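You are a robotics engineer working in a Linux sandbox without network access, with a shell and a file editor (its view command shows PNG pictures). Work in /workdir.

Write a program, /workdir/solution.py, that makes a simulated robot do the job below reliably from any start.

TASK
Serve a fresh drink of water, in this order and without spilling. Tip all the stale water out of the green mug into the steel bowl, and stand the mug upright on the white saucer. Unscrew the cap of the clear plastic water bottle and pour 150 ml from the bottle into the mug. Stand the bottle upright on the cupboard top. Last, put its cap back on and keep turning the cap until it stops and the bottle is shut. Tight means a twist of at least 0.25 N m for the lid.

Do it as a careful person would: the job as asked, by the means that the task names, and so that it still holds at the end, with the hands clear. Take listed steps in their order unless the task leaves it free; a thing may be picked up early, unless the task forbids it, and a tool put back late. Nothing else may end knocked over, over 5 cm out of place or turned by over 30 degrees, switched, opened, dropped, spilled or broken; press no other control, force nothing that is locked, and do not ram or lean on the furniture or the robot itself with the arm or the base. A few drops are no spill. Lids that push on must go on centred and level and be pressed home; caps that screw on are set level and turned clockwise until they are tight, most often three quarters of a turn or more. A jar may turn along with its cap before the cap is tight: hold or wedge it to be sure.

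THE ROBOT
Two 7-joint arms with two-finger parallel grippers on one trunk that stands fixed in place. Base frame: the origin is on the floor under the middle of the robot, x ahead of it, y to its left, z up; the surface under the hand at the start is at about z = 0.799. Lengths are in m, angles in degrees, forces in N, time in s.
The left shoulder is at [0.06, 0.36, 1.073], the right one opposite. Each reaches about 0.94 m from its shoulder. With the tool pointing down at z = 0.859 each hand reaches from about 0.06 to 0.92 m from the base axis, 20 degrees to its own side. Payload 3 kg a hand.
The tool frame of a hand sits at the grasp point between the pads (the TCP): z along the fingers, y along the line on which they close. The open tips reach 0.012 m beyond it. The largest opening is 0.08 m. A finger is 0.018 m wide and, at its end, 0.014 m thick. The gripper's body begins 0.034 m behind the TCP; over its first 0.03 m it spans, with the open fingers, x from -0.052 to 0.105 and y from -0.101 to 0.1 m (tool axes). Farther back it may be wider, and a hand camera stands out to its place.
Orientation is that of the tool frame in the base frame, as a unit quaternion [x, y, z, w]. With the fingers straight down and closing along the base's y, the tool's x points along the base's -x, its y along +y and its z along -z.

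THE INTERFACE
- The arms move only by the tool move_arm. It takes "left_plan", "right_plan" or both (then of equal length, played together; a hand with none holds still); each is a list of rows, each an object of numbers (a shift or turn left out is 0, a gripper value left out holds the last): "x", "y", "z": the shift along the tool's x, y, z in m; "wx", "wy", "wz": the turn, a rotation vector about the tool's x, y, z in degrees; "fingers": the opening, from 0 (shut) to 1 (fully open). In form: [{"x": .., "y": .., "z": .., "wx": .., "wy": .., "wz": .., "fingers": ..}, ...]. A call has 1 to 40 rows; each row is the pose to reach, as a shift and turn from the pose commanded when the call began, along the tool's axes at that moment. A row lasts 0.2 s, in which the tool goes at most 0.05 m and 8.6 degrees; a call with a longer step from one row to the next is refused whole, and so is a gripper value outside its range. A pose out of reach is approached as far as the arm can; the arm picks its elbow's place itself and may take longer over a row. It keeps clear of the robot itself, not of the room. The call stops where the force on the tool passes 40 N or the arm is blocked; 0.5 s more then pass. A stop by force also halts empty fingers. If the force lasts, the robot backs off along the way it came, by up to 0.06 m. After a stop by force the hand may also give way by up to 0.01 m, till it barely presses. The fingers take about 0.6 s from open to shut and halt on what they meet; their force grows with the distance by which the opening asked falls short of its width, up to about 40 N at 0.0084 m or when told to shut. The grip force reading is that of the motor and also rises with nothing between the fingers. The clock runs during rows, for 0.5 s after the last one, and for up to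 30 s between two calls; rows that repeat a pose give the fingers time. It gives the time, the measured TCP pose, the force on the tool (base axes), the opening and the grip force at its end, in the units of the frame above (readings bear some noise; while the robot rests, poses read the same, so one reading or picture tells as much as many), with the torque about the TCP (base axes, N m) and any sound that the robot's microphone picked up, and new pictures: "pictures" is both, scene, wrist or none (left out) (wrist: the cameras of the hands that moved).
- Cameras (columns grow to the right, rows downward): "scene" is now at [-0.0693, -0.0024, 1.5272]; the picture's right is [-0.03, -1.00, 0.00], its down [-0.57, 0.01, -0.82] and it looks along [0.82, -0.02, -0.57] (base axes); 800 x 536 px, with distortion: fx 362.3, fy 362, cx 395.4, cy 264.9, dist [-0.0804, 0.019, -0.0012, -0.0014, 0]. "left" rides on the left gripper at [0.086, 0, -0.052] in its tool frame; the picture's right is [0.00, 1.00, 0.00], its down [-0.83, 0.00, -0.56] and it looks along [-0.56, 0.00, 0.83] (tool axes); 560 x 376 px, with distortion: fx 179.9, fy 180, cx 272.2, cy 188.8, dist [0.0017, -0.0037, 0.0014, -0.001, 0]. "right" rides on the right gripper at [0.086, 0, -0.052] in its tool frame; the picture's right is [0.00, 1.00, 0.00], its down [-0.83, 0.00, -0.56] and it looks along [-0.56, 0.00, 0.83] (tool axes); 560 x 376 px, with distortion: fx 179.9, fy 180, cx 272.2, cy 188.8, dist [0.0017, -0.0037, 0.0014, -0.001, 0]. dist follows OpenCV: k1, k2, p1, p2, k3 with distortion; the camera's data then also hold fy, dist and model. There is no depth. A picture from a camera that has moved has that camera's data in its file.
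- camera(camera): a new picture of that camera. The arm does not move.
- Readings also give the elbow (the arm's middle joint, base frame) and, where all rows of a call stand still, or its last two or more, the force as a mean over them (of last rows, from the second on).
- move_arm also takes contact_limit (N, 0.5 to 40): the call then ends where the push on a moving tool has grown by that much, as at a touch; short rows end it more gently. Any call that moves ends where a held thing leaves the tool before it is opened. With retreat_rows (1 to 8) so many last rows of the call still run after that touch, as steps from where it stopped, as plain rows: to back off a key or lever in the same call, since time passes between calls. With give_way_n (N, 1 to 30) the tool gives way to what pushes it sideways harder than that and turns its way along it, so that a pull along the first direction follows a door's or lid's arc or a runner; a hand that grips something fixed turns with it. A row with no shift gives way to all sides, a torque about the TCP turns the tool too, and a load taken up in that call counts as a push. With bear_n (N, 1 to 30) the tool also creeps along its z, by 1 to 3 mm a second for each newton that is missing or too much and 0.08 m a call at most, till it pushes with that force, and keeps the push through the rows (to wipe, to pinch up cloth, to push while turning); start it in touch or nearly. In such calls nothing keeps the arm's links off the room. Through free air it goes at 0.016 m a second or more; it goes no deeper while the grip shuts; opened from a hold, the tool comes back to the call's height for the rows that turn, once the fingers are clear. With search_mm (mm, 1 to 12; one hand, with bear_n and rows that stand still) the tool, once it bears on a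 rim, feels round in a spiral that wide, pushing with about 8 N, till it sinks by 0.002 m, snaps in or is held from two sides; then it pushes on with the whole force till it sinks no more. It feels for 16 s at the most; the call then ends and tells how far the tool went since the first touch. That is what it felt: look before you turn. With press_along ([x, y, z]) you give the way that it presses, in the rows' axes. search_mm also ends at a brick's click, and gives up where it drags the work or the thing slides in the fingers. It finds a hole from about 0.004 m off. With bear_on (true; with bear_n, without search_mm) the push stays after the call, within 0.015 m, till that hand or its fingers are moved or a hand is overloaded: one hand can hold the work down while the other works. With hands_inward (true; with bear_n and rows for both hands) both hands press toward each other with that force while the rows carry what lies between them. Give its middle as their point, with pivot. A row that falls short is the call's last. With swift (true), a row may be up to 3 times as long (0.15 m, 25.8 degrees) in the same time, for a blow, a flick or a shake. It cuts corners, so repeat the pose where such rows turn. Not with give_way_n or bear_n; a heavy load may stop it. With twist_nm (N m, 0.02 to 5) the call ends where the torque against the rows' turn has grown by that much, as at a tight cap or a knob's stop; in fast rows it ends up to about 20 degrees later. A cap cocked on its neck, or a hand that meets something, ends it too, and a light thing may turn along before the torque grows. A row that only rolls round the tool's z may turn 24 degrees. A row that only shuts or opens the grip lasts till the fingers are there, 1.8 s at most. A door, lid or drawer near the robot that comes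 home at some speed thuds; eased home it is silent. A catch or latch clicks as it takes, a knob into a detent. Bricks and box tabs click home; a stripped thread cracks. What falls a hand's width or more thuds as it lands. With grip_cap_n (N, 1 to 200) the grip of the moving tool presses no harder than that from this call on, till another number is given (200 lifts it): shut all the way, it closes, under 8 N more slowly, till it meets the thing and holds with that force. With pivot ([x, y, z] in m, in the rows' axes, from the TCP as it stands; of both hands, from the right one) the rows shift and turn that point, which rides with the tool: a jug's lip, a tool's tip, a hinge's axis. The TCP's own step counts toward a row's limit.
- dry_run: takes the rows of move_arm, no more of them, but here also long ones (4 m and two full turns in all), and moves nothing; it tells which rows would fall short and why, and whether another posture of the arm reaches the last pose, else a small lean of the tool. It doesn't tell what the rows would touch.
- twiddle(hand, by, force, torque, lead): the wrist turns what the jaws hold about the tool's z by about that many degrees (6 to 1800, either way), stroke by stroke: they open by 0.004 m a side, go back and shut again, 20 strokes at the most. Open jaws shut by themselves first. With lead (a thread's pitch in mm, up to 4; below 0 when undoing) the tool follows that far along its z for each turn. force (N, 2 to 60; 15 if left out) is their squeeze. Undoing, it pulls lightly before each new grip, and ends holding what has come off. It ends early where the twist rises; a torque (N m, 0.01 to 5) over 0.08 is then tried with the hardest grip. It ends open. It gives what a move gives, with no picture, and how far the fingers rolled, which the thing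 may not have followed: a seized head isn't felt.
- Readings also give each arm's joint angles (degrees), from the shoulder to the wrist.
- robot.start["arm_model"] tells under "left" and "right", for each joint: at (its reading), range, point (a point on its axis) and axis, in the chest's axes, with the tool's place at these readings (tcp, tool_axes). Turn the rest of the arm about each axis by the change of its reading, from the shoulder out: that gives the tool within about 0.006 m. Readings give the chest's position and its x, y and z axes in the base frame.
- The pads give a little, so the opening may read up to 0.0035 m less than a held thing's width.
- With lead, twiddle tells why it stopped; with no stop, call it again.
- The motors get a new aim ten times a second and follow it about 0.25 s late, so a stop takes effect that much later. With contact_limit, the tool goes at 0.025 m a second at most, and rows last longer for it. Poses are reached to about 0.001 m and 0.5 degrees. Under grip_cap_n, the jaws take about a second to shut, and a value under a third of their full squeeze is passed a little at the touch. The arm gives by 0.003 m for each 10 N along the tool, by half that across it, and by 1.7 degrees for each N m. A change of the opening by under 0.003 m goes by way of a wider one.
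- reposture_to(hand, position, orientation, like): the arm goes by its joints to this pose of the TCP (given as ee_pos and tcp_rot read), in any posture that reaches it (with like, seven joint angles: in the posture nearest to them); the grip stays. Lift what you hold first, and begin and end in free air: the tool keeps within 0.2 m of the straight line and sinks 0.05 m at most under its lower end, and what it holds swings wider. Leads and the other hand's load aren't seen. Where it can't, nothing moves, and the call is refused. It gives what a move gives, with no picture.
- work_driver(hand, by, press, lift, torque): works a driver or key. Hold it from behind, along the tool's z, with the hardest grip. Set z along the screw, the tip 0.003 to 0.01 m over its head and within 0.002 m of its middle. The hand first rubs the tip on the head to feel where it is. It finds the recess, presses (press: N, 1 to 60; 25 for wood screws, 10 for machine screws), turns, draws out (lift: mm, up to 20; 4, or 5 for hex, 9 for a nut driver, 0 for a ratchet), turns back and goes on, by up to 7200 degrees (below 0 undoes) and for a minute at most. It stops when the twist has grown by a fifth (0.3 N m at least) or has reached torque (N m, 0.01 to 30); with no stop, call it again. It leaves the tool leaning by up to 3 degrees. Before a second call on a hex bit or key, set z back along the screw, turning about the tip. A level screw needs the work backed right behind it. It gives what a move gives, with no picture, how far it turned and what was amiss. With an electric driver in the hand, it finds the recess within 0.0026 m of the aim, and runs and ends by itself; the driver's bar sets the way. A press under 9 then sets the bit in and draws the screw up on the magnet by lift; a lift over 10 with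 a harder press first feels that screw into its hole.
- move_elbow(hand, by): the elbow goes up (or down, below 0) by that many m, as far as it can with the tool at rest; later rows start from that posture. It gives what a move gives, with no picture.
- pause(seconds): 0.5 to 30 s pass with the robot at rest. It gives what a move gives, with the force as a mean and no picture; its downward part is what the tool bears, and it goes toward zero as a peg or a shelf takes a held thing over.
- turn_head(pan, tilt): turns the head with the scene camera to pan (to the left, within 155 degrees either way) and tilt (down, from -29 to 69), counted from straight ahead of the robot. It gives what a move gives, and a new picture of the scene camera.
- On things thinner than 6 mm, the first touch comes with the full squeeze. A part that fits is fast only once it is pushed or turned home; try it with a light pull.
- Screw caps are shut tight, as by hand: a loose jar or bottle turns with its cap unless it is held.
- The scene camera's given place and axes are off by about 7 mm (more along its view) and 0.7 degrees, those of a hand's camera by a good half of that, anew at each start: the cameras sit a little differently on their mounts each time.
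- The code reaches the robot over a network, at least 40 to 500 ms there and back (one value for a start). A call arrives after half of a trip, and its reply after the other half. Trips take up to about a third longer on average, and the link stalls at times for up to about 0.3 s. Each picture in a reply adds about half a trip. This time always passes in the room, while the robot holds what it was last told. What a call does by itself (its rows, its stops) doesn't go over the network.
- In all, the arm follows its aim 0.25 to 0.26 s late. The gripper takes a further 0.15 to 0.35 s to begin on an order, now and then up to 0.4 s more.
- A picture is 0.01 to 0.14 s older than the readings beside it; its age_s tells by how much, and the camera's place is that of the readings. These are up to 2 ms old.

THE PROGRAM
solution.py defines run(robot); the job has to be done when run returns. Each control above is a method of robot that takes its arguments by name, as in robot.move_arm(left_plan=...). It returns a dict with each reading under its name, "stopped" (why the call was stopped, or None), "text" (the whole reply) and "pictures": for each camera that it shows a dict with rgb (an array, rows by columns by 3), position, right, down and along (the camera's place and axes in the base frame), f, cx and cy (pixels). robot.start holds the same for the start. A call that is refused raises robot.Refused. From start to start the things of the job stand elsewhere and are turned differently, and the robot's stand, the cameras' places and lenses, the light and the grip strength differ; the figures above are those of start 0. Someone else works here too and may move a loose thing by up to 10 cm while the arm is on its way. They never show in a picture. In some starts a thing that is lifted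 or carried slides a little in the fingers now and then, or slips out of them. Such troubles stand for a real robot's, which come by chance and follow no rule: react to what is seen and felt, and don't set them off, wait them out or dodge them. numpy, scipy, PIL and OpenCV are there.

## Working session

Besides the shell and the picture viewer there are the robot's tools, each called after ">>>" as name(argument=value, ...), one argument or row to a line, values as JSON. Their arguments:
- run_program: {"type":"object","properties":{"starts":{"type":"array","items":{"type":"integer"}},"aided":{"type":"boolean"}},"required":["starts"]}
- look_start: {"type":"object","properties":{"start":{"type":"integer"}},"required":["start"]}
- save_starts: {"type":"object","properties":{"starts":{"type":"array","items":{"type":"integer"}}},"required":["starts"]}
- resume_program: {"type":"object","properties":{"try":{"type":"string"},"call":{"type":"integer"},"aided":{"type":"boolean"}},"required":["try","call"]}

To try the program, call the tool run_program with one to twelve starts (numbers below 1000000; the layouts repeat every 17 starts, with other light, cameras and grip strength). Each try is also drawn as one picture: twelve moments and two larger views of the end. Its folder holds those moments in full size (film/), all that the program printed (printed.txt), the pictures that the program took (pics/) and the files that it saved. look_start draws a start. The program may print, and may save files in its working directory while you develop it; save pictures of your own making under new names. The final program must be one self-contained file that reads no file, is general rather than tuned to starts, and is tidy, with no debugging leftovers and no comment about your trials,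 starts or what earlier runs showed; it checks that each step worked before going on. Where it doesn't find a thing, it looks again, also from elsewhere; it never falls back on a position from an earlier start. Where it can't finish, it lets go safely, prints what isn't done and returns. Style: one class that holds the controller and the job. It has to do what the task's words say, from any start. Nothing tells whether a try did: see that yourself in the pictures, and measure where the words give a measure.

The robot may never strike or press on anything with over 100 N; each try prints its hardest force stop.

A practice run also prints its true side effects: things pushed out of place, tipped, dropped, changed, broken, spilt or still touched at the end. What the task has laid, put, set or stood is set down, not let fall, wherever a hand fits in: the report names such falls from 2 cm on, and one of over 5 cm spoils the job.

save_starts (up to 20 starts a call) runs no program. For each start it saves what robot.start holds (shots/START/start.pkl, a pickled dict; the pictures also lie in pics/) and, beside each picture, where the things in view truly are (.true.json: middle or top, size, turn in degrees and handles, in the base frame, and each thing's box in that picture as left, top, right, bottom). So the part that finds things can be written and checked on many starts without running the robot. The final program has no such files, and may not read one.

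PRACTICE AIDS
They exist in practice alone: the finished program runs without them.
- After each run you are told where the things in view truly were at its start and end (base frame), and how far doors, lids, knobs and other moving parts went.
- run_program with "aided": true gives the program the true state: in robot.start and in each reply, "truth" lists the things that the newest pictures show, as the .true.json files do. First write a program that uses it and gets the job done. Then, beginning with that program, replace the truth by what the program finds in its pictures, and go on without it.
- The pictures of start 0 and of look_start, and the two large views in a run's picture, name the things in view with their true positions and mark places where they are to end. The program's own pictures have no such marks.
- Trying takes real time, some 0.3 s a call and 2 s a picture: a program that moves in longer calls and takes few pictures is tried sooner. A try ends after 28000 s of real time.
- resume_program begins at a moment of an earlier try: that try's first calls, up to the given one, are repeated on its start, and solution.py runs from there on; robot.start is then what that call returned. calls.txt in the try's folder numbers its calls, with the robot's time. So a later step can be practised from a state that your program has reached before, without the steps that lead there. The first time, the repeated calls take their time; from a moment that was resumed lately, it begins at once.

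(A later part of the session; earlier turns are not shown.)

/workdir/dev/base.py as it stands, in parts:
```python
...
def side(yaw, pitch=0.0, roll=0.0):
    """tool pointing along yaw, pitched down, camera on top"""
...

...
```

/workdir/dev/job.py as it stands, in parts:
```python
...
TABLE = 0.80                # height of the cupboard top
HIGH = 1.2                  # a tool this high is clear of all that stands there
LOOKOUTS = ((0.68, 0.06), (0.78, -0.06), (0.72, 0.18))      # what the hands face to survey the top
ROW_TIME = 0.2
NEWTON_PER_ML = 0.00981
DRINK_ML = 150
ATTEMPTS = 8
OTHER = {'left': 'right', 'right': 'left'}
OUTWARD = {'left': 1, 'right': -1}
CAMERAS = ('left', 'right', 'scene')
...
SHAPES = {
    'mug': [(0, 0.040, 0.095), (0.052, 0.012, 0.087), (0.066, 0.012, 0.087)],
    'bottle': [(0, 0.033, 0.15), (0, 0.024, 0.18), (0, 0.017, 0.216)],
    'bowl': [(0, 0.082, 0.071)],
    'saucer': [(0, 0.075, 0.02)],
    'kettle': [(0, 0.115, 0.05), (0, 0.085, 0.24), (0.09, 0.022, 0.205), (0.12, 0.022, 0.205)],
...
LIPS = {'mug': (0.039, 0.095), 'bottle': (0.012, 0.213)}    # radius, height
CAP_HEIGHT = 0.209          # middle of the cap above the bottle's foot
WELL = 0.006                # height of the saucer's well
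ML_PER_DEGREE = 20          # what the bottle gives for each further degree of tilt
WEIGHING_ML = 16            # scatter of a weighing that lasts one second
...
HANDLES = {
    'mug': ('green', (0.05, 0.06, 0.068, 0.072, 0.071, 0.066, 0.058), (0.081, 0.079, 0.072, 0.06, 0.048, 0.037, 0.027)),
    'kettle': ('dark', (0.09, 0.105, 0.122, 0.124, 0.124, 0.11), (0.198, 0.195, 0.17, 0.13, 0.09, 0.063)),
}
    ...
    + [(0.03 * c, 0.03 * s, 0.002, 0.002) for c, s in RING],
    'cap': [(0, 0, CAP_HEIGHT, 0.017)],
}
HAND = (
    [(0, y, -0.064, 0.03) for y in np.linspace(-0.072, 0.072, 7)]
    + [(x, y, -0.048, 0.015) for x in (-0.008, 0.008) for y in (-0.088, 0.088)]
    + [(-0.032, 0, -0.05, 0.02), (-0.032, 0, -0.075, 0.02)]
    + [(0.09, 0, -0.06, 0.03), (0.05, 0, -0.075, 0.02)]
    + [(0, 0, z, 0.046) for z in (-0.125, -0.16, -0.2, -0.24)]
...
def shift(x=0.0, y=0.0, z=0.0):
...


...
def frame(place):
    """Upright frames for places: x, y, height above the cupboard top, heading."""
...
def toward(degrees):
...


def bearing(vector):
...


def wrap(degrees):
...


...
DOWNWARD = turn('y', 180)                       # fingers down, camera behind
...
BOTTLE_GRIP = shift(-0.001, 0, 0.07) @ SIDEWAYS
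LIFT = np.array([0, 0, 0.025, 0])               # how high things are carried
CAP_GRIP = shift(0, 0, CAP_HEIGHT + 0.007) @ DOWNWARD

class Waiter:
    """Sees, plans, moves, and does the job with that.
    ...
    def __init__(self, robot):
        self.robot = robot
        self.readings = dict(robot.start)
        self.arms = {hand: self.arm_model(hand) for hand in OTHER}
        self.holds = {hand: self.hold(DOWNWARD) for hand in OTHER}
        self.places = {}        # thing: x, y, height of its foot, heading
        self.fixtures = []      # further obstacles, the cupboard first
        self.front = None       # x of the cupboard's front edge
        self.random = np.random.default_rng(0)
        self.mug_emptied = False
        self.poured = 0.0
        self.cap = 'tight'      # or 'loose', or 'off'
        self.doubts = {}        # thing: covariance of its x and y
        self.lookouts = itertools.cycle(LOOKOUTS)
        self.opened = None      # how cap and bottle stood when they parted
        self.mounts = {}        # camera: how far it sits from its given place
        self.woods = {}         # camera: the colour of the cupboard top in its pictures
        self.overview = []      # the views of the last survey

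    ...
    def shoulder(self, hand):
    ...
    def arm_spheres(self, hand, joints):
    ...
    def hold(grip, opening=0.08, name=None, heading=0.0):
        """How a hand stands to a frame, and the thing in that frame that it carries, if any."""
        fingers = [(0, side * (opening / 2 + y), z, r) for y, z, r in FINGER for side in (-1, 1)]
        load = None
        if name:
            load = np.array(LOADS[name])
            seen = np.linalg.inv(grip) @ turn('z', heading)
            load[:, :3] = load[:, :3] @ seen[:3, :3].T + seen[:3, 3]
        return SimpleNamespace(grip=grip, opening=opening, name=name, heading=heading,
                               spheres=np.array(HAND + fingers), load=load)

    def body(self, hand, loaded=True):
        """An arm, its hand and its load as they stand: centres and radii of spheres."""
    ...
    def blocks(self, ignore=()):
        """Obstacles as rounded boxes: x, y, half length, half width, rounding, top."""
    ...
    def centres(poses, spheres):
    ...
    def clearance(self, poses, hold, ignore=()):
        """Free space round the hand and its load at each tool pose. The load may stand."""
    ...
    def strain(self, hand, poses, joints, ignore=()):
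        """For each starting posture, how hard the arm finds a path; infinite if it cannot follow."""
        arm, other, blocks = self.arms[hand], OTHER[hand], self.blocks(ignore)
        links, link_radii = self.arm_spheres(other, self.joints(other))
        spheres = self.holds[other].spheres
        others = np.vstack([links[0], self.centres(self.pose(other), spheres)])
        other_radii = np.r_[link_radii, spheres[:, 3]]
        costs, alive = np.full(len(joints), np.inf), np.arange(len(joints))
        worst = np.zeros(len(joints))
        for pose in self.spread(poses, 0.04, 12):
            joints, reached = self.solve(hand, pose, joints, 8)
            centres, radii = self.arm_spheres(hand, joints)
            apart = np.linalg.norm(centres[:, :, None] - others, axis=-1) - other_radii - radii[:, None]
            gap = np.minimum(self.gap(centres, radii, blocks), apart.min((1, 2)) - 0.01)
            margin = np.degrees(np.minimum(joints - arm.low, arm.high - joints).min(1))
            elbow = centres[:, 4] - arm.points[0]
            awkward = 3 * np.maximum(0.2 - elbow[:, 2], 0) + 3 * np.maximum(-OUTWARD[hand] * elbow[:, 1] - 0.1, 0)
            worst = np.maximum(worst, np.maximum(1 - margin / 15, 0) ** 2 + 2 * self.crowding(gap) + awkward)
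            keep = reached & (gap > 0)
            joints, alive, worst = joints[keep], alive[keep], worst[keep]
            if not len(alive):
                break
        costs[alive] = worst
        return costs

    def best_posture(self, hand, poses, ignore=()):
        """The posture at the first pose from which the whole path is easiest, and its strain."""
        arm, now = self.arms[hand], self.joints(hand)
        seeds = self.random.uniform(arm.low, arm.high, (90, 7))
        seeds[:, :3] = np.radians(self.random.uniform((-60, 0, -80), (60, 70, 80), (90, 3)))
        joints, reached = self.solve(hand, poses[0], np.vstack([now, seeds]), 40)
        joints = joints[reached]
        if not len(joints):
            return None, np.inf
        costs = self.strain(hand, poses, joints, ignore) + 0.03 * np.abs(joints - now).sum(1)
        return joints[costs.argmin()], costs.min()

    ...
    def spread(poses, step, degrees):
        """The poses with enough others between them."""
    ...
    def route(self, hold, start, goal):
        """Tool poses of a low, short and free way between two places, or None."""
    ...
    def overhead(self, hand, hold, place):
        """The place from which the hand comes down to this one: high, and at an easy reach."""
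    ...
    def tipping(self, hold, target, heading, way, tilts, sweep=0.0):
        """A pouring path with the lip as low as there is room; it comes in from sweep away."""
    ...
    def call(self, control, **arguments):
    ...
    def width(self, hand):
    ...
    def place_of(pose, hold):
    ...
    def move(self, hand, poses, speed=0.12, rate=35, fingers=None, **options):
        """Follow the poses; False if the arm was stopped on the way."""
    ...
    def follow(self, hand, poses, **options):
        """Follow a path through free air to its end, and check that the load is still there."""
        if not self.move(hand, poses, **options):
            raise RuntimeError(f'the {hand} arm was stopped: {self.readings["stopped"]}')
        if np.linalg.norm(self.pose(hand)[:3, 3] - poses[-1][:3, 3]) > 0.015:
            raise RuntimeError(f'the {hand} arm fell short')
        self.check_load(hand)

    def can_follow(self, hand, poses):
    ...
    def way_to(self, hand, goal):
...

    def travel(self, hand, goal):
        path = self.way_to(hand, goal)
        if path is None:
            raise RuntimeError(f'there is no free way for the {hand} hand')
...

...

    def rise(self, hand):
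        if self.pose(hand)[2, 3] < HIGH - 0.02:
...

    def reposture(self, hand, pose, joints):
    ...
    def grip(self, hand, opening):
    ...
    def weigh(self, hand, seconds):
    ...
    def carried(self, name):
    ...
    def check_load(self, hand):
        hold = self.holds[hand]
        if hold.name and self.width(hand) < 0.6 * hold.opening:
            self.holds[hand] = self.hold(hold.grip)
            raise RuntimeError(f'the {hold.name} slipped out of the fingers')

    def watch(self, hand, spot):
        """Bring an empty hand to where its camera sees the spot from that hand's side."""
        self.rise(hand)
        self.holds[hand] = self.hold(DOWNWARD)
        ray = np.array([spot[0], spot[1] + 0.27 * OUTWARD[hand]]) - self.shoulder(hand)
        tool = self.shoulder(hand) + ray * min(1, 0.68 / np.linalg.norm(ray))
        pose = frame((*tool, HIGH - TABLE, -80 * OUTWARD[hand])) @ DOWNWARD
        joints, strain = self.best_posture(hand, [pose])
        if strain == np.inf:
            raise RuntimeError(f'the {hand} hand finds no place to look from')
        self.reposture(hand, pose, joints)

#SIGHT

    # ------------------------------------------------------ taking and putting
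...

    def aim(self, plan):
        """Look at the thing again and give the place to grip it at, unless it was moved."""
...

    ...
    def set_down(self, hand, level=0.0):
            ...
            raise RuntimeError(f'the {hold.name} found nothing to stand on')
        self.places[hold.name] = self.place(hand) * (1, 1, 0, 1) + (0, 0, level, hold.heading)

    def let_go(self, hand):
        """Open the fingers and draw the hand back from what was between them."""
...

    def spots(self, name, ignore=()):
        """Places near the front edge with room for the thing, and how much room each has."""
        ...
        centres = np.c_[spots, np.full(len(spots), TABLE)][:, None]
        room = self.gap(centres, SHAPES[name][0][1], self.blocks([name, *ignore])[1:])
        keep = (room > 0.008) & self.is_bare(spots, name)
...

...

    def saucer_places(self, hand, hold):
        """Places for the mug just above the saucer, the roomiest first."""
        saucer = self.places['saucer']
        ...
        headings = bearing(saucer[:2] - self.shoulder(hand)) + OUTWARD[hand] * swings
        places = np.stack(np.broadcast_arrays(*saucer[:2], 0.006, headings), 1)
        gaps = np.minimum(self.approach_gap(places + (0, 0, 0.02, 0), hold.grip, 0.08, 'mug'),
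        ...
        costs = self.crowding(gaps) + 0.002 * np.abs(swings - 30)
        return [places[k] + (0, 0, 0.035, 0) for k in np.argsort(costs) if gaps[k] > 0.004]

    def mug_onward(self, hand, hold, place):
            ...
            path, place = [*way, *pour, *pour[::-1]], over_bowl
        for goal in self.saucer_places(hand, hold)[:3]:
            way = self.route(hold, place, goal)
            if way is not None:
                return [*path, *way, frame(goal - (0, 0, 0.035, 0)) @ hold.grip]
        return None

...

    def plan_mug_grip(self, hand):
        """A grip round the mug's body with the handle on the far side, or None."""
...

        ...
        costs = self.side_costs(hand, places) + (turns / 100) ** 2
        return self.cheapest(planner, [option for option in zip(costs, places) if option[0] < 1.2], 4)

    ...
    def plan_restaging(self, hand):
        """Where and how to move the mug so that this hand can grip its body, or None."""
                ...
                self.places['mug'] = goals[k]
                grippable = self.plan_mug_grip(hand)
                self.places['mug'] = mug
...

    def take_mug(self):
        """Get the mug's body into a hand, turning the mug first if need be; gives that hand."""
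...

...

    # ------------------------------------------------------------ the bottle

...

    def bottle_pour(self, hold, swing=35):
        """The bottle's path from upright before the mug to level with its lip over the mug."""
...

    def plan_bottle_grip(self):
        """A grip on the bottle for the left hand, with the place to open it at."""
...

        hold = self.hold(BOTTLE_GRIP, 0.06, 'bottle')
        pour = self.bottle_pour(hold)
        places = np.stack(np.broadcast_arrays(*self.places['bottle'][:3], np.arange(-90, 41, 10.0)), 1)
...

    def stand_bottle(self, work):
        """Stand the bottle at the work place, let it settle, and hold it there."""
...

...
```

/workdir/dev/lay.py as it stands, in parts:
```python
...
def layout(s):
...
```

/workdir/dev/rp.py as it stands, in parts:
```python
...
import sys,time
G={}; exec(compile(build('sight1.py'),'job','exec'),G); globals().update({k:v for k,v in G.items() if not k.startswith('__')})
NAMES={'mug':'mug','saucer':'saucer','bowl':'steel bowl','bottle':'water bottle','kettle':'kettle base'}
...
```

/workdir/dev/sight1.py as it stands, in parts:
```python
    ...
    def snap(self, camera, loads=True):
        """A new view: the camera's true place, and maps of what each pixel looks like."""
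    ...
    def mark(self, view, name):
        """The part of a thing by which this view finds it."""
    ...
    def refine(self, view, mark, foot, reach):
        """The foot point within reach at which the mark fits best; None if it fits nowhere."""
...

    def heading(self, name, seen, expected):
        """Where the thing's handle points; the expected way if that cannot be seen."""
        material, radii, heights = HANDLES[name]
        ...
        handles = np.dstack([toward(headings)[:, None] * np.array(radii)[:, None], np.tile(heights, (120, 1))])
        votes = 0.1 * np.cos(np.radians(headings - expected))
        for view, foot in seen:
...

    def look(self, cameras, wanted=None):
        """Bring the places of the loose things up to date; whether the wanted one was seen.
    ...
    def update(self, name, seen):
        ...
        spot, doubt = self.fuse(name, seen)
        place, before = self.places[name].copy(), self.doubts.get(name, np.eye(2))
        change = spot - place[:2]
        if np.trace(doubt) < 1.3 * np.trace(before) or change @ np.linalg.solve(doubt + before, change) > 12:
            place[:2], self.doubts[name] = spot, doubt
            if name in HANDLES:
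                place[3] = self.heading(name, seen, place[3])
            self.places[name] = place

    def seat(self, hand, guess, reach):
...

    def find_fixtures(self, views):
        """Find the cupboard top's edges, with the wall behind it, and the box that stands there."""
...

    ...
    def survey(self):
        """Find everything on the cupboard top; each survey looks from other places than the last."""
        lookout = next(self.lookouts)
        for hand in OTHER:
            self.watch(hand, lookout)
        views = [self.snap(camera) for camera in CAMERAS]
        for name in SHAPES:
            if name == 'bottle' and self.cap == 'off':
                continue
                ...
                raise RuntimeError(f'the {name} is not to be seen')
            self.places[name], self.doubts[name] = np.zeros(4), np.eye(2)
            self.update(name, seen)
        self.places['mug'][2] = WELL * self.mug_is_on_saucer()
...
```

```bash
cd /workdir/dev; python3 - <<'EOF'
s=open('sight1.py').read()
def rep(a,b):
    global s
    assert a in s,a
    s=s.replace(a,b)
rep('''    def heading(self, name, seen, expected):
        """Where the thing's handle points; the expected way if that cannot be seen."""''','''    def heading(self, name, seen):
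        """Where the thing's handle points; the way it last did if that cannot be seen."""''')
rep("votes = 0.1 * np.cos(np.radians(headings - expected))","votes = np.cos(np.radians(headings - self.places[name][3])) * (name in self.doubts)")
rep('''            place[:2], self.doubts[name] = spot, doubt
            if name in HANDLES:
                place[3] = self.heading(name, seen, place[3])
            self.places[name] = place
''','''            heading = self.heading(name, seen) if name in HANDLES else place[3]
            self.places[name], self.doubts[name] = np.r_[spot, place[2], heading], doubt
''')
rep("self.places[name].copy(), self.doubts.get","self.places[name], self.doubts.get")
rep('''            self.places[name], self.doubts[name] = np.zeros(4), np.eye(2)
''','''            self.places[name] = np.zeros(4)
''')
rep('''        views = [self.snap(camera) for camera in CAMERAS]
        for name in SHAPES:
''','''        views, self.doubts = [self.snap(camera) for camera in CAMERAS], {}
        for name in SHAPES:
''')
rep('''    def find_fixtures(''','''    def bottle_top(self):
        """The held bottle's x and y by the right hand's view of its cap or neck; or None."""
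        view = self.snap('right', loads=False)
        foot = self.refine(view, self.mark(view, 'bottle'), self.foot('bottle'), (0.008, 0.008, 0))
        return None if foot is None else foot[:2]

    def find_fixtures(''')
open('sight1.py','w').write(s)

s=open('job.py').read()
rep("LOOKOUTS = ((0.68, 0.06), (0.78, -0.06), (0.72, 0.18))      # what the hands face to survey the top",
    "LOOKOUTS = ((0.68, 0.06, 0.27), (0.72, 0.06, 0.4), (0.78, -0.02, 0.2), (0.66, 0.12, 0.34))    # x, y, hands aside")
rep("ATTEMPTS = 8","DRIBBLE_ML = 3               # what still runs out while the bottle is raised again\nATTEMPTS = 10")
rep("CAP_HEIGHT = 0.209          # middle of the cap above the bottle's foot","CAP_SEAT = np.array([0, 0, 0.203, 0])       # the tight cap's edge above the bottle's foot")
rep("'cap': [(0, 0, CAP_HEIGHT, 0.017)],","'cap': [(0, 0, 0.008, 0.016)],")
rep("CAP_GRIP = shift(0, 0, CAP_HEIGHT + 0.007) @ DOWNWARD","CAP_GRIP = shift(0, 0, 0.013) @ DOWNWARD")
rep('''spheres=np.array(HAND + fingers), load=load)''','''spheres=np.array(HAND + fingers), load=load, seat=None, slide=0.0)''')
rep('''        arm, other, blocks = self.arms[hand], OTHER[hand], self.blocks(ignore)
        links, link_radii = self.arm_spheres(other, self.joints(other))
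        spheres = self.holds[other].spheres
        others = np.vstack([links[0], self.centres(self.pose(other), spheres)])
        other_radii = np.r_[link_radii, spheres[:, 3]]
''','''        arm, blocks, spheres = self.arms[hand], self.blocks(ignore), self.holds[hand].spheres
        others, other_radii = self.body(OTHER[hand], loaded=False)
''')
rep('''            gap = np.minimum(self.gap(centres, radii, blocks), apart.min((1, 2)) - 0.01)
''','''            hands = np.linalg.norm(self.centres(pose, spheres)[:, None] - others, axis=-1) - other_radii - spheres[:, 3:]
            gap = np.minimum(self.gap(centres, radii, blocks), np.minimum(apart.min((1, 2)), hands.min()) - 0.01)
''')
a=s.index("    def travel(self"); b=s.index("    def rise(self")
s=s[:a]+'''    def travel(self, hand, goal, above=0.0, **options):
        """Go to a place by a free way, or only as far as that way stays above a height."""
        hold, path = self.holds[hand], self.way_to(hand, goal)
        if path is None:
            raise RuntimeError(f'there is no free way for the {hand} hand')
        path = path[:max(np.sum(path[:, 2, 3] > above), 1)]
        self.follow(hand, path, fingers=None if hold.name else hold.opening, **options)

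'''+s[b:]
rep('''        if np.linalg.norm(self.pose(hand)[:3, 3] - poses[-1][:3, 3]) > 0.015:
            raise RuntimeError(f'the {hand} arm fell short')
        self.check_load(hand)
''','''        if np.linalg.norm(self.pose(hand)[:3, 3] - poses[-1][:3, 3]) > 0.015:
            raise RuntimeError(f'the {hand} arm fell short')
''')
rep('''        """Follow a path through free air to its end, and check that the load is still there."""
        if not self.move(hand, poses, **options):
''','''        """Follow a path through free air to its end, and check that the load is still there."""
        arrived = self.move(hand, poses, **options)
        self.check_load(hand)
        if not arrived:
''')
rep('''            self.holds[hand] = self.hold(hold.grip)
            raise RuntimeError(f'the {hold.name} slipped''','''            self.places[hold.name] = self.place(hand) * (1, 1, 0, 1)
            self.holds[hand] = self.hold(hold.grip, hold.opening)
            raise RuntimeError(f'the {hold.name} slipped''')
a=s.index("    def watch(self"); b=s.index("#SIGHT")
s=s[:a]+'''    def watch(self, hand, spot):
        """Bring a hand to where its camera sees the spot from that hand's side."""
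        self.rise(hand)
        if not self.holds[hand].name:
            self.holds[hand] = self.hold(DOWNWARD)
        ray = np.array([spot[0], spot[1] + self.aside * OUTWARD[hand]]) - self.shoulder(hand)
        tool = self.shoulder(hand) + ray * min(1, 0.68 / np.linalg.norm(ray))
        pose = frame((*tool, HIGH - TABLE, -80 * OUTWARD[hand])) @ DOWNWARD
        joints, strain = self.best_posture(hand, [pose])
        if strain == np.inf:
            raise RuntimeError(f'the {hand} hand finds no place to look from')
        self.reposture(hand, pose, joints)

'''+s[b:]
rep("        self.opened = None ","        self.aside = None       # how far to the side of a spot a hand stands to watch it\n        self.opened = None ")
rep("self.overview = []      # the views of the last survey","self.overview = None    # the views and obstacles of the last survey")

a=s.index("    def aim(self"); b=s.index("    def spots(self")
s=s[:a]+'''    def aim(self, plan, exact):
        """Look again and give the place to grip the thing at, unless it was moved."""
        before = self.places[plan.name]
        if not self.look([plan.hand], plan.name if exact else None) and exact:
            raise RuntimeError(f'the {plan.name} is not to be seen before the fingers')
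        now = self.places[plan.name]
        if np.linalg.norm(now[:2] - plan.place[:2]) > 0.02 or abs(wrap(now[3] - before[3])) > 25:
            raise RuntimeError(f'the {plan.name} is no longer where it was')
        return np.r_[now[:3], plan.place[3]]

    def take(self, plan, width):
        """Close in on a thing, looking on the way, and grip it where it is that wide."""
        hand, name = plan.hand, plan.name
        self.rise(hand)
        self.reposture(hand, plan.entry, plan.joints)
        self.holds[hand] = plan.waiting
        self.travel(hand, self.aim(plan, False), above=TABLE + LIPS[name][1] + 0.07)
        self.travel(hand, self.aim(plan, False), contact_limit=5)
        place = self.aim(plan, True)
        self.holds[hand] = self.hold(plan.grip, plan.waiting.opening)
        self.follow(hand, [frame(place) @ plan.grip @ shift(z=-0.045)])
        for _ in range(3):
            self.move(hand, [frame(place) @ plan.grip], speed=0.025, contact_limit=5)
            if plan.waiting.opening < width + 0.01:
                place = self.aim(plan, True)
            if np.linalg.norm(self.place(hand)[:3] - place[:3]) < 0.004:
                break
        else:
            raise RuntimeError(f'the fingers do not get round the {name}')
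        if abs(self.grip(hand, 0) - width) > 0.004:
            raise RuntimeError(f'the fingers did not close on the {name}')
        self.holds[hand] = self.hold(plan.grip, width, name, self.places[name][3] - place[3])

    def reseat(self, hand):
        """Measure how the load has slid since it was lifted, allow for that, and give the new part of it."""
        old = self.holds[hand]
        seat = None if old.seat is None else self.seat(hand, old.seat - (0, 0, 0.014), (0, 0.002, 0.02))
        if seat is None or seat[2] > -0.004:
            return 0.0
        new = self.holds[hand] = self.hold(shift(z=-seat[2]) @ old.grip, old.opening, old.name, old.heading)
        new.seat, new.slide = old.seat, old.slide - seat[2]
        if new.slide > MOST_SLIDE[new.name]:
            raise RuntimeError(f'the {new.name} has slid too far in the fingers')
        return -seat[2]

    def lift(self, hand):
        """Raise the load to carrying height, and check that it hangs there."""
        self.holds[hand].seat = self.seat(hand, np.zeros(3), (0.007, 0.004, 0))
        for _ in range(3):
            self.follow(hand, [frame(self.place(hand) * (1, 1, 0, 1) + LIFT) @ self.holds[hand].grip], speed=0.04)
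            if not self.reseat(hand):
                break
        if self.weigh(hand, 1) < 1.5:
            raise RuntimeError(f'the {self.holds[hand].name} did not come up with the hand')

    def carry(self, hand, goals):
        """Take the load to the first of the goals, each a path, that the arm can follow to its end."""
        for path in goals:
            way = self.way_to(hand, self.place_of(path[0], self.holds[hand]))
            if way is not None and self.can_follow(hand, [*way, *path]):
                self.follow(hand, way)
                return path
        raise RuntimeError(f'the {self.holds[hand].name} cannot be brought where it is needed')

    def undisturbed(self, hand, name):
        """Whether the load still sits as it did, and the thing that it is taken to stands where it stood."""
        before = self.places[name]
        if not self.look([OTHER[hand]], name):
            raise RuntimeError(f'the {name} is not to be seen')
        return not self.reseat(hand) and np.linalg.norm(self.places[name][:2] - before[:2]) < 0.006

    def carry_to(self, hand, name, goals):
        """Carry the load to a thing, and after it if it has been moved meanwhile."""
        for _ in range(4):
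            path = self.carry(hand, goals(hand, self.holds[hand]))
            if self.undisturbed(hand, name):
                return path
        raise RuntimeError(f'the {name} does not stay in one place')

    def set_down(self, hand, level=0.0):
        """Lower the load straight down until it stands, and its weight is off the hand."""
        hold, place = self.holds[hand], self.place(hand)
        place[2] = level - 0.008
        reached = self.move(hand, [frame(place) @ hold.grip], speed=0.015, contact_limit=3)
        self.check_load(hand)
        if reached or self.place(hand)[2] > level + 0.035:
            raise RuntimeError(f'the {hold.name} did not come to stand')
        self.move(hand, [shift(z=-0.001) @ self.pose(hand)])
        self.places[hold.name] = self.place(hand) * (1, 1, 0, 1) + (0, 0, level, hold.heading)
        self.doubts[hold.name] = 0.003 ** 2 * np.eye(2)

    def put_down(self, hand, place):
        """Stand the load on the cupboard top at that place, or else at the nearest with room."""
        hold, (spots, _) = self.holds[hand], self.spots('bottle' if self.holds[hand].name == 'bottle' else 'mug')
        spots = np.vstack([place[:2], spots[np.argsort(np.linalg.norm(spots - place[:2], axis=1))]])
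        places = np.c_[spots, np.zeros(len(spots)), np.full(len(spots), place[3])]
        places = places[self.clearance(frame(places) @ hold.grip, hold) > 0.002]
        self.carry(hand, ([frame(each + LIFT) @ hold.grip] for each in places[:30]))
        self.set_down(hand)

    def let_go(self, hand):
        """Open the fingers and draw the hand back from what was between them, as far as there is room."""
        opening = min(self.holds[hand].opening + 0.03, 0.08)
        self.grip(hand, opening)
        hold = self.holds[hand] = self.hold(self.holds[hand].grip, opening)
        poses = np.array([self.pose(hand) @ shift(z=-back) for back in (0.06, 0.04, 0.02, 0)])
        self.move(hand, [poses[np.minimum(self.clearance(poses, hold), 0.003).argmax()]], speed=0.06)

'''+s[b:]
rep('''    def spots(self, name, ignore=()):''','''    def spots(self, name):''')
rep("self.blocks([name, *ignore])[1:]","self.blocks([name])[1:]")
rep("WELL = 0.006 ","MOST_SLIDE = {'mug': 0.009, 'bottle': 0.04}     # beyond this the thing is gripped anew\nWELL = 0.006 ")
rep('''    def saucer_places(self, hand, hold):
        """Places for the mug just above the saucer, the roomiest first."""''','''    def saucer_paths(self, hand, hold):
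        """Ways down on to the saucer, the roomiest first."""''')
rep("return [places[k] + (0, 0, 0.035, 0) for k in np.argsort(costs) if gaps[k] > 0.004]","return [frame([places[k] + (0, 0, 0.035, 0), places[k]]) @ hold.grip\n                for k in np.argsort(costs) if gaps[k] > 0.004]")
rep("np.broadcast_arrays(*saucer[:2], 0.006, headings)","np.broadcast_arrays(*saucer[:2], WELL, headings)")
rep('''        for goal in self.saucer_places(hand, hold)[:3]:
            way = self.route(hold, place, goal)
            if way is not None:
                return [*path, *way, frame(goal - (0, 0, 0.035, 0)) @ hold.grip]
''','''        for descent in self.saucer_paths(hand, hold)[:3]:
            way = self.route(hold, place, self.place_of(descent[0], hold))
            if way is not None:
                return [*path, *way, *descent]
''')
rep("def plan_mug_grip(self, hand):","def plan_mug_grip(self, hand, most_cost):")
rep("if option[0] < 1.2], 4)","if option[0] < most_cost], 4)")
rep("grippable = self.plan_mug_grip(hand)","grippable = self.plan_mug_grip(hand, 1.2)")
a=s.index("    def take_mug(self"); b=s.index("    # ------------------------------------------------------------ the bottle")
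s=s[:a]+'''    def restage_mug(self, pinch):
        self.take(pinch, 0.006)
        self.lift(pinch.hand)
        self.carry(pinch.hand, [[frame(self.place_of(pinch.onward[-1], pinch)) @ self.holds[pinch.hand].grip]])
        self.set_down(pinch.hand)
        self.let_go(pinch.hand)
        self.look([pinch.hand], 'mug')

    def take_mug(self):
        """Get the mug's body into a hand, turning the mug first if need be; gives that hand."""
        for hand in ('right', 'left'):
            plan = self.plan_mug_grip(hand, 1.2)
            pinch = None if plan else self.plan_restaging(hand)
            if pinch:
                self.restage_mug(pinch)
                if pinch.hand != hand:
                    self.watch(pinch.hand, self.places['mug'])
                plan = self.plan_mug_grip(hand, 3)
                if not plan:
                    raise RuntimeError('the mug still cannot be gripped from the side')
            if plan:
                self.take(plan, 0.078)
                self.lift(hand)
                self.watch(OTHER[hand], self.places['saucer'])
                return hand
        raise RuntimeError('there is no room to grip the mug')

    def empty_mug(self, hand):
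        """Tip the mug far over above the bowl, and check by its weight that nothing is left."""
        self.look([OTHER[hand]])
        pour = self.carry_to(hand, 'bowl', self.mug_pours)
        self.follow(hand, pour[1:7])
        self.follow(hand, pour[7:], rate=12)
        weights = [self.weigh(hand, 3)]
        while len(weights) < 2 or weights[-1] < weights[-2] - 0.25:
            weights.append(self.weigh(hand, 3))
        self.follow(hand, pour[-2::-1])
        self.mug_emptied = True

    def mug_is_on_saucer(self):
        return np.linalg.norm(self.places['mug'][:2] - self.places['saucer'][:2]) < 0.02

    def serve_mug(self):
        hand = self.take_mug()
        if not self.mug_emptied:
            self.empty_mug(hand)
        descent = self.carry_to(hand, 'saucer', self.saucer_paths)
        self.follow(hand, [shift(z=0.025) @ descent[-1]])
        self.set_down(hand, WELL)
        self.let_go(hand)
        if not (self.look(OTHER, 'mug') and self.mug_is_on_saucer()):
            raise RuntimeError('the mug does not stand on the saucer')
        self.rise(hand)

'''+s[b:]
a=s.index("    def bottle_pour(self"); b=s.index("    def plan_bottle_grip")
s=s[:a]+'''    def bottle_pours(self, hand, hold):
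        """Paths of the bottle from upright before the mug to level with its lip over the mug."""
        mug = self.places['mug'][:2]
        for swing in (35, 20, 50, 5):
            heading = bearing(mug - self.shoulder(hand)) - swing
            yield self.tipping(hold, mug - 0.013 * toward(heading + 90), heading, 1, np.arange(0, 91, 5), sweep=0.14)

'''+s[b:]
rep("pour = self.bottle_pour(hold)","pour = next(self.bottle_pours('left', hold))")
a=s.index("    def stand_bottle(self")
s=s[:a]+'''    def stand_bottle(self, place):
        """Stand the bottle at that place, let it settle, and hold it there."""
        self.put_down('left', place)
        place = self.places['bottle'] - (0, 0, 0, self.holds['left'].heading)
        self.grip('left', 0.08)
        self.holds['left'] = self.hold(BOTTLE_GRIP)
        self.move('left', [frame(place) @ BOTTLE_GRIP], speed=0.05)
        if abs(self.grip('left', 0) - 0.06) > 0.004:
            raise RuntimeError('the fingers did not close on the bottle')
        self.holds['left'] = self.hold(BOTTLE_GRIP, 0.06, 'bottle')
        self.places['bottle'] = self.place('left') * (1, 1, 0, 1)

    def hold_bottle(self):
        """Have the left hand hold the bottle, standing where the right reaches its cap."""
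        if self.carried('bottle'):
            return
        self.watch('right', (self.places['bottle'] + self.places['mug']) / 2)
        plan = self.plan_bottle_grip()
        self.take(plan, 0.06)
        self.holds['left'] = self.hold(BOTTLE_GRIP, 0.06, 'bottle')
        self.places['bottle'] = self.place('left') * (1, 1, 0, 1)
        if np.linalg.norm(plan.work[:2] - plan.place[:2]) > 0.001:
            self.lift('left')
            self.stand_bottle(plan.work)

    def come_down(self, place, wrist):
        """Bring the right hand from high up to a place over the bottle, its last joint near that angle."""
        hold = self.holds['right']
        self.rise('right')
        entry = frame(self.overhead('right', hold, place)) @ hold.grip
        joints, strain = self.best_posture('right', [entry, frame(place) @ hold.grip], ['bottle'], wrist)
        if strain == np.inf:
            raise RuntimeError('the right hand does not reach the top of the bottle')
        self.reposture('right', entry, joints)
        self.travel('right', place)

    def grip_cap(self):
        """Close the right hand on the cap of the held bottle."""
        place = np.r_[self.places['bottle'][:3], 45] + CAP_SEAT
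        self.holds['right'] = self.hold(CAP_GRIP, 0.06)
        self.come_down(place + (0, 0, 0.035, 0), 0)
        seen = self.bottle_top()
        if seen is None:
            raise RuntimeError('the cap is not to be seen on the bottle')
        place[:2] = (place[:2] + seen) / 2
        self.follow('right', [frame(place + LIFT) @ CAP_GRIP])
        self.move('right', [frame(place) @ CAP_GRIP], speed=0.025, contact_limit=5)
        if abs(self.grip('right', 0) - 0.031) > 0.003:
            raise RuntimeError('the fingers did not close on the cap')

    def unscrew(self):
        """Take the cap off the bottle and keep it in the right hand."""
        self.hold_bottle()
        self.grip_cap()
        self.cap = 'loose'
        for _ in range(3):
            self.call('twiddle', hand='right', by=-720, force=40, lead=-3, torque=2)
            if self.width('right') < 0.034:
                break
        self.holds['right'] = self.hold(CAP_GRIP, 0.031, 'cap')
        parting = self.place('right')
        if not 0.028 < self.width('right') < 0.034 or not self.lift_cap(0.03):
            raise RuntimeError('the cap does not come off')
        self.opened = SimpleNamespace(cap=parting, bottle=self.places['bottle'], neck=self.bottle_top(),
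                                      wrist=self.joints('right')[0, 6])

    def lift_cap(self, height):
        """Pull the cap up gently; whether it came free of the bottle."""
        free = self.move('right', [shift(z=height) @ self.pose('right')], speed=0.015, contact_limit=8)
        self.cap = 'off' if free else 'loose'
        self.check_load('right')
        return free

    def pour(self, path, full):
        """Tilt on along the path in steps, weighing the bottle after each, until the drink is poured."""
        before, tilt, step, doubt = self.poured, 74.0, 4.0, 0.0
        for _ in range(20):
            tilt = min(tilt + step, 90)
            self.follow('left', [path[round(tilt / 90 * (len(path) - 1))]], rate=5, speed=0.03)
            self.weigh('left', 5)
            expected = self.poured + step * ML_PER_DEGREE
            doubt += (0.5 * step * ML_PER_DEGREE + 1) ** 2
            seconds = 4 if expected < DRINK_ML - 50 else 12 if expected < DRINK_ML - 20 else 30
            weighed = before + (full - self.weigh('left', seconds)) / NEWTON_PER_ML
            trust = doubt / (doubt + WEIGHING_ML ** 2 / seconds)
            self.poured, doubt = expected + trust * (weighed - expected), doubt * (1 - trust)
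            missing = DRINK_ML - DRIBBLE_ML - self.poured
            if missing < 3 or tilt == 90:
                break
            step = min(missing, 0.6 * missing + 6, 50) / ML_PER_DEGREE

    def fill_mug(self):
        """Pour the drink, and stand the bottle where it was."""
        self.hold_bottle()
        self.watch('right', self.places['mug'])
        self.look(['right'], 'mug')
        self.lift('left')
        full = (self.weigh('left', 30) + self.weigh('left', 30)) / 2
        for _ in range(3):
            path = self.carry_to('left', 'mug', self.bottle_pours)
            self.follow('left', path[1:14], rate=20)
            ready = self.undisturbed('left', 'mug')
            if ready and self.mug_is_on_saucer():
                self.pour(self.spread(path, 1, 0.05), full)
                self.follow('left', path[15:12:-1], rate=20)
            self.follow('left', path[12::-1], rate=20)
            if ready:
                break
        self.stand_bottle(self.places['bottle'])

    def seat_cap(self, place):
        """Lower the cap on to the neck, feeling for it if it stays on the rim; whether it sits."""
        self.follow('right', [frame(place + (0, 0, 0.01, 0)) @ CAP_GRIP], speed=0.05)
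        self.move('right', [frame(place - (0, 0, 0.008, 0)) @ CAP_GRIP], speed=0.01, contact_limit=4)
        if self.place('right')[2] > place[2] + 0.002:
            self.call('move_arm', right_plan=[{}] * 5, bear_n=8, search_mm=6)
        return abs(self.place('right')[2] - place[2] + 0.002) < 0.004

    def replace_cap(self):
        """Set the cap on the bottle and turn it into the thread without letting go."""
        if not self.carried('cap'):
            raise RuntimeError('the cap is lost')
        self.hold_bottle()
        opened = self.opened
        place = opened.cap + (self.places['bottle'] - opened.bottle) * (1, 1, 0, 0)
        self.come_down(place + (0, 0, 0.03, 0), opened.wrist)
        neck = self.bottle_top()
        if neck is not None and opened.neck is not None:
            place[:2] = opened.cap[:2] + neck - opened.neck
        if not self.seat_cap(place):
            self.lift_cap(0.03)
            raise RuntimeError('the cap does not sit on the neck')
        for _ in range(3):
            if self.call('move_arm', right_plan=[{'wz': 10.0 * k} for k in range(1, 10)], bear_n=6, twist_nm=0.3)['stopped']:
                break
        turned = self.pose('right')
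        if self.lift_cap(0.015):
            raise RuntimeError('the cap has not taken the thread')
        self.move('right', [turned], speed=0.01)
        self.holds['right'] = self.hold(CAP_GRIP, 0.031)
        self.turn_tight()

    def turn_tight(self):
        """Turn the gripped cap until it stops at the twist asked for."""
        for _ in range(2):
            reply = self.call('twiddle', hand='right', by=720, force=30, lead=3, torque=TIGHT_NM)
            if 'rose to the torque' in (reply['stopped'] or ''):
                self.cap = 'tight'
                return
        raise RuntimeError('the cap does not become tight')

    def tighten(self):
        self.hold_bottle()
        self.grip_cap()
        self.turn_tight()

    # --------------------------------------------------------------- the job

    def free_hand(self, hand):
        """Put down what the hand holds, unless it is the cap of the open bottle, and raise the hand."""
        hold = self.holds[hand]
        if hold.name in ('mug', 'bottle'):
            if self.place(hand)[2] > 0.003:
                self.level(hand)
                self.put_down(hand, self.places[hold.name] - (0, 0, 0, hold.heading))
            self.let_go(hand)
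        elif not (hold.name and self.cap == 'off') and self.pose(hand)[2, 3] < HIGH - 0.02:
            self.let_go(hand)
        self.rise(hand)

    def level(self, hand):
        """Bring a tilted load upright, clear of what it was held over."""
        hold, pose = self.holds[hand], self.pose(hand)
        upright = frame(self.place(hand)) @ hold.grip
        if Rotation.from_matrix(upright[:3, :3].T @ pose[:3, :3]).magnitude() > 0.1:
            upright[:3, 3] = pose[:3, 3] + (0, 0, 0.03)
            self.follow(hand, [upright])

    def next_step(self):
        mug_stands = self.mug_emptied and self.mug_is_on_saucer()
        if mug_stands and self.poured < DRINK_ML - 12:
            return self.fill_mug if self.cap == 'off' else self.unscrew
        if self.cap != 'tight':
            return self.replace_cap if self.cap == 'off' else self.tighten
        if any(self.pose(hand)[2, 3] < HIGH - 0.1 for hand in OTHER if self.overview and self.mug_emptied):
            return self.clear_hands
        return None if mug_stands else self.serve_mug

    def clear_hands(self):
        self.free_hand('right')
        self.free_hand('left')
        self.survey()

    def do_job(self):
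        for _ in range(ATTEMPTS):
            try:
                self.clear_hands() if self.overview else self.survey()
                for step in itertools.islice(iter(self.next_step, None), 12):
                    step()
                if self.next_step() is None:
                    return
            except RuntimeError as trouble:
                print('Trouble:', trouble)
        self.give_up()

    def give_up(self):
        for hand in ('right', 'left'):
            try:
                self.free_hand(hand)
                if self.holds[hand].name:
                    self.put_down(hand, self.place(hand))
                    self.let_go(hand)
                    self.rise(hand)
            except RuntimeError as trouble:
                print('Trouble:', trouble)
        undone = {'the mug is not emptied': not self.mug_emptied,
                  'the mug is not on the saucer': not (self.overview and self.mug_is_on_saucer()),
                  'the drink is not poured': self.poured < DRINK_ML - 12,
                  'the bottle is not shut': self.cap != 'tight'}
        print('Not done:', '; '.join(what for what, so in undone.items() if so) or 'the last check')


def run(robot):
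    Waiter(robot).do_job()
'''
rep("ATTEMPTS = 10","TIGHT_NM = 0.5\nATTEMPTS = 10")
rep("def best_posture(self, hand, poses, ignore=()):","def best_posture(self, hand, poses, ignore=(), wrist=None):")
rep('''        return joints[costs.argmin()], costs.min()''','''        if wrist is not None:
            costs += 0.5 * np.maximum(np.abs(joints[:, 6] - wrist) - 0.5, 0)
        return joints[costs.argmin()], costs.min()''')
open('job.py','w').write(s)
s=open('sight1.py').read()
rep('''        lookout = next(self.lookouts)
''','''        *lookout, self.aside = next(self.lookouts)
''')
open('sight1.py','w').write(s)
EOF
cat lay.py; python3 - <<'EOF'
from lay import layout
import numpy as np
for k in range(17):
    L=layout(k); c=np.array(L['cup'][:2]); print(k,c,*[n+' %s'%np.round(np.array(L[n][:2])-(c[0]-.21,0),2) for n in ('mug','bottle','bowl','saucer')],L['yaw'])
EOF
```

```text
import json,math,pickle,glob
def things(s):
    T={}
    for f in glob.glob(f'/workdir/shots/{s}/pics/*.true.json'):
        for t in json.load(open(f))['things']: T[t['name']]=t
    return T
def layout(s):
    T=things(s); m=T['mug'];y=math.radians(m['yaw']); cup=T['cupboard top']['top'][:2]
    k=T.get('kettle base') or T.get('kettle lid')
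    if k: ket=k['centre'][:2]
    elif 'kettle' in T: ket=[T['kettle']['centre'][0],T['kettle']['centre'][1]+.032]
    else: ket=None
    return dict(cup=cup,mug=(round(m['centre'][0]-.019*math.cos(y),4),round(m['centre'][1]-.019*math.sin(y),4)),yaw=m['yaw'],bowl=T['steel bowl']['centre'][:2],saucer=T['saucer']['centre'][:2],bottle=T['water bottle']['centre'][:2],kettle=ket,box=T.get('gift box',T.get('box lid',{'centre':[cup[0]-.08,cup[1]-.17]}))['centre'][:2])
if __name__=='__main__':
  for s in range(17):
    print(s,layout(s))
0 [ 0.791 -0.1  ] mug [0.07 0.06] bottle [0.06 0.17] bowl [0.31 0.08] saucer [ 0.11 -0.11] -147.0
1 [ 0.791 -0.15 ] mug [0.05 0.02] bottle [0.04 0.26] bowl [ 0.33 -0.04] saucer [ 0.11 -0.16] -112.0
2 [ 0.791 -0.15 ] mug [0.19 0.09] bottle [0.09 0.25] bowl [0.36 0.03] saucer [ 0.09 -0.14] -103.0
3 [ 0.791 -0.15 ] mug [0.06 0.16] bottle [0.09 0.36] bowl [0.32 0.01] saucer [ 0.11 -0.16] -50.0
4 [ 0.791 -0.15 ] mug [ 0.13 -0.02] bottle [0.08 0.19] bowl [ 0.29 -0.08] saucer [ 0.11 -0.16] 166.0
5 [ 0.791 -0.15 ] mug [ 0.14 -0.  ] bottle [0.08 0.12] bowl [0.35 0.05] saucer [ 0.11 -0.16] 180.0
6 [ 0.791 -0.1  ] mug [0.03 0.24] bottle [0.04 0.4 ] bowl [0.28 0.05] saucer [0.07 0.03] 95.0
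7 [ 0.791 -0.15 ] mug [0.08 0.2 ] bottle [0.03 0.1 ] bowl [ 0.33 -0.  ] saucer [ 0.08 -0.13] 171.0
8 [ 0.791 -0.15 ] mug [0.1 0. ] bottle [0.04 0.35] bowl [ 0.34 -0.03] saucer [ 0.11 -0.16] 144.0
9 [ 0.841 -0.15 ] mug [ 0.24 -0.12] bottle [0.04 0.2 ] bowl [0.24 0.04] saucer [ 0.11 -0.16] 4.0
10 [ 0.791 -0.15 ] mug [0.07 0.07] bottle [0.08 0.3 ] bowl [0.29 0.02] saucer [ 0.07 -0.13] -140.0
11 [ 0.791 -0.1  ] mug [0.03 0.04] bottle [0.06 0.29] bowl [0.3  0.02] saucer [ 0.11 -0.11] 14.0
12 [ 0.841 -0.2  ] mug [ 0.04 -0.04] bottle [0.09 0.33] bowl [ 0.32 -0.12] saucer [ 0.14 -0.18] 76.0
13 [ 0.791 -0.2  ] mug [ 0.1  -0.01] bottle [0.03 0.16] bowl [ 0.33 -0.06] saucer [ 0.09 -0.21] 47.0
14 [ 0.841 -0.15 ] mug [0.12 0.06] bottle [0.04 0.36] bowl [ 0.3  -0.06] saucer [ 0.06 -0.11] -151.0
15 [ 0.791 -0.15 ] mug [0.15 0.02] bottle [0.02 0.14] bowl [ 0.33 -0.  ] saucer [ 0.11 -0.16] 150.0
16 [ 0.791 -0.15 ] mug [0.06 0.04] bottle [0.04 0.14] bowl [0.34 0.01] saucer [ 0.13 -0.14] -88.0
```

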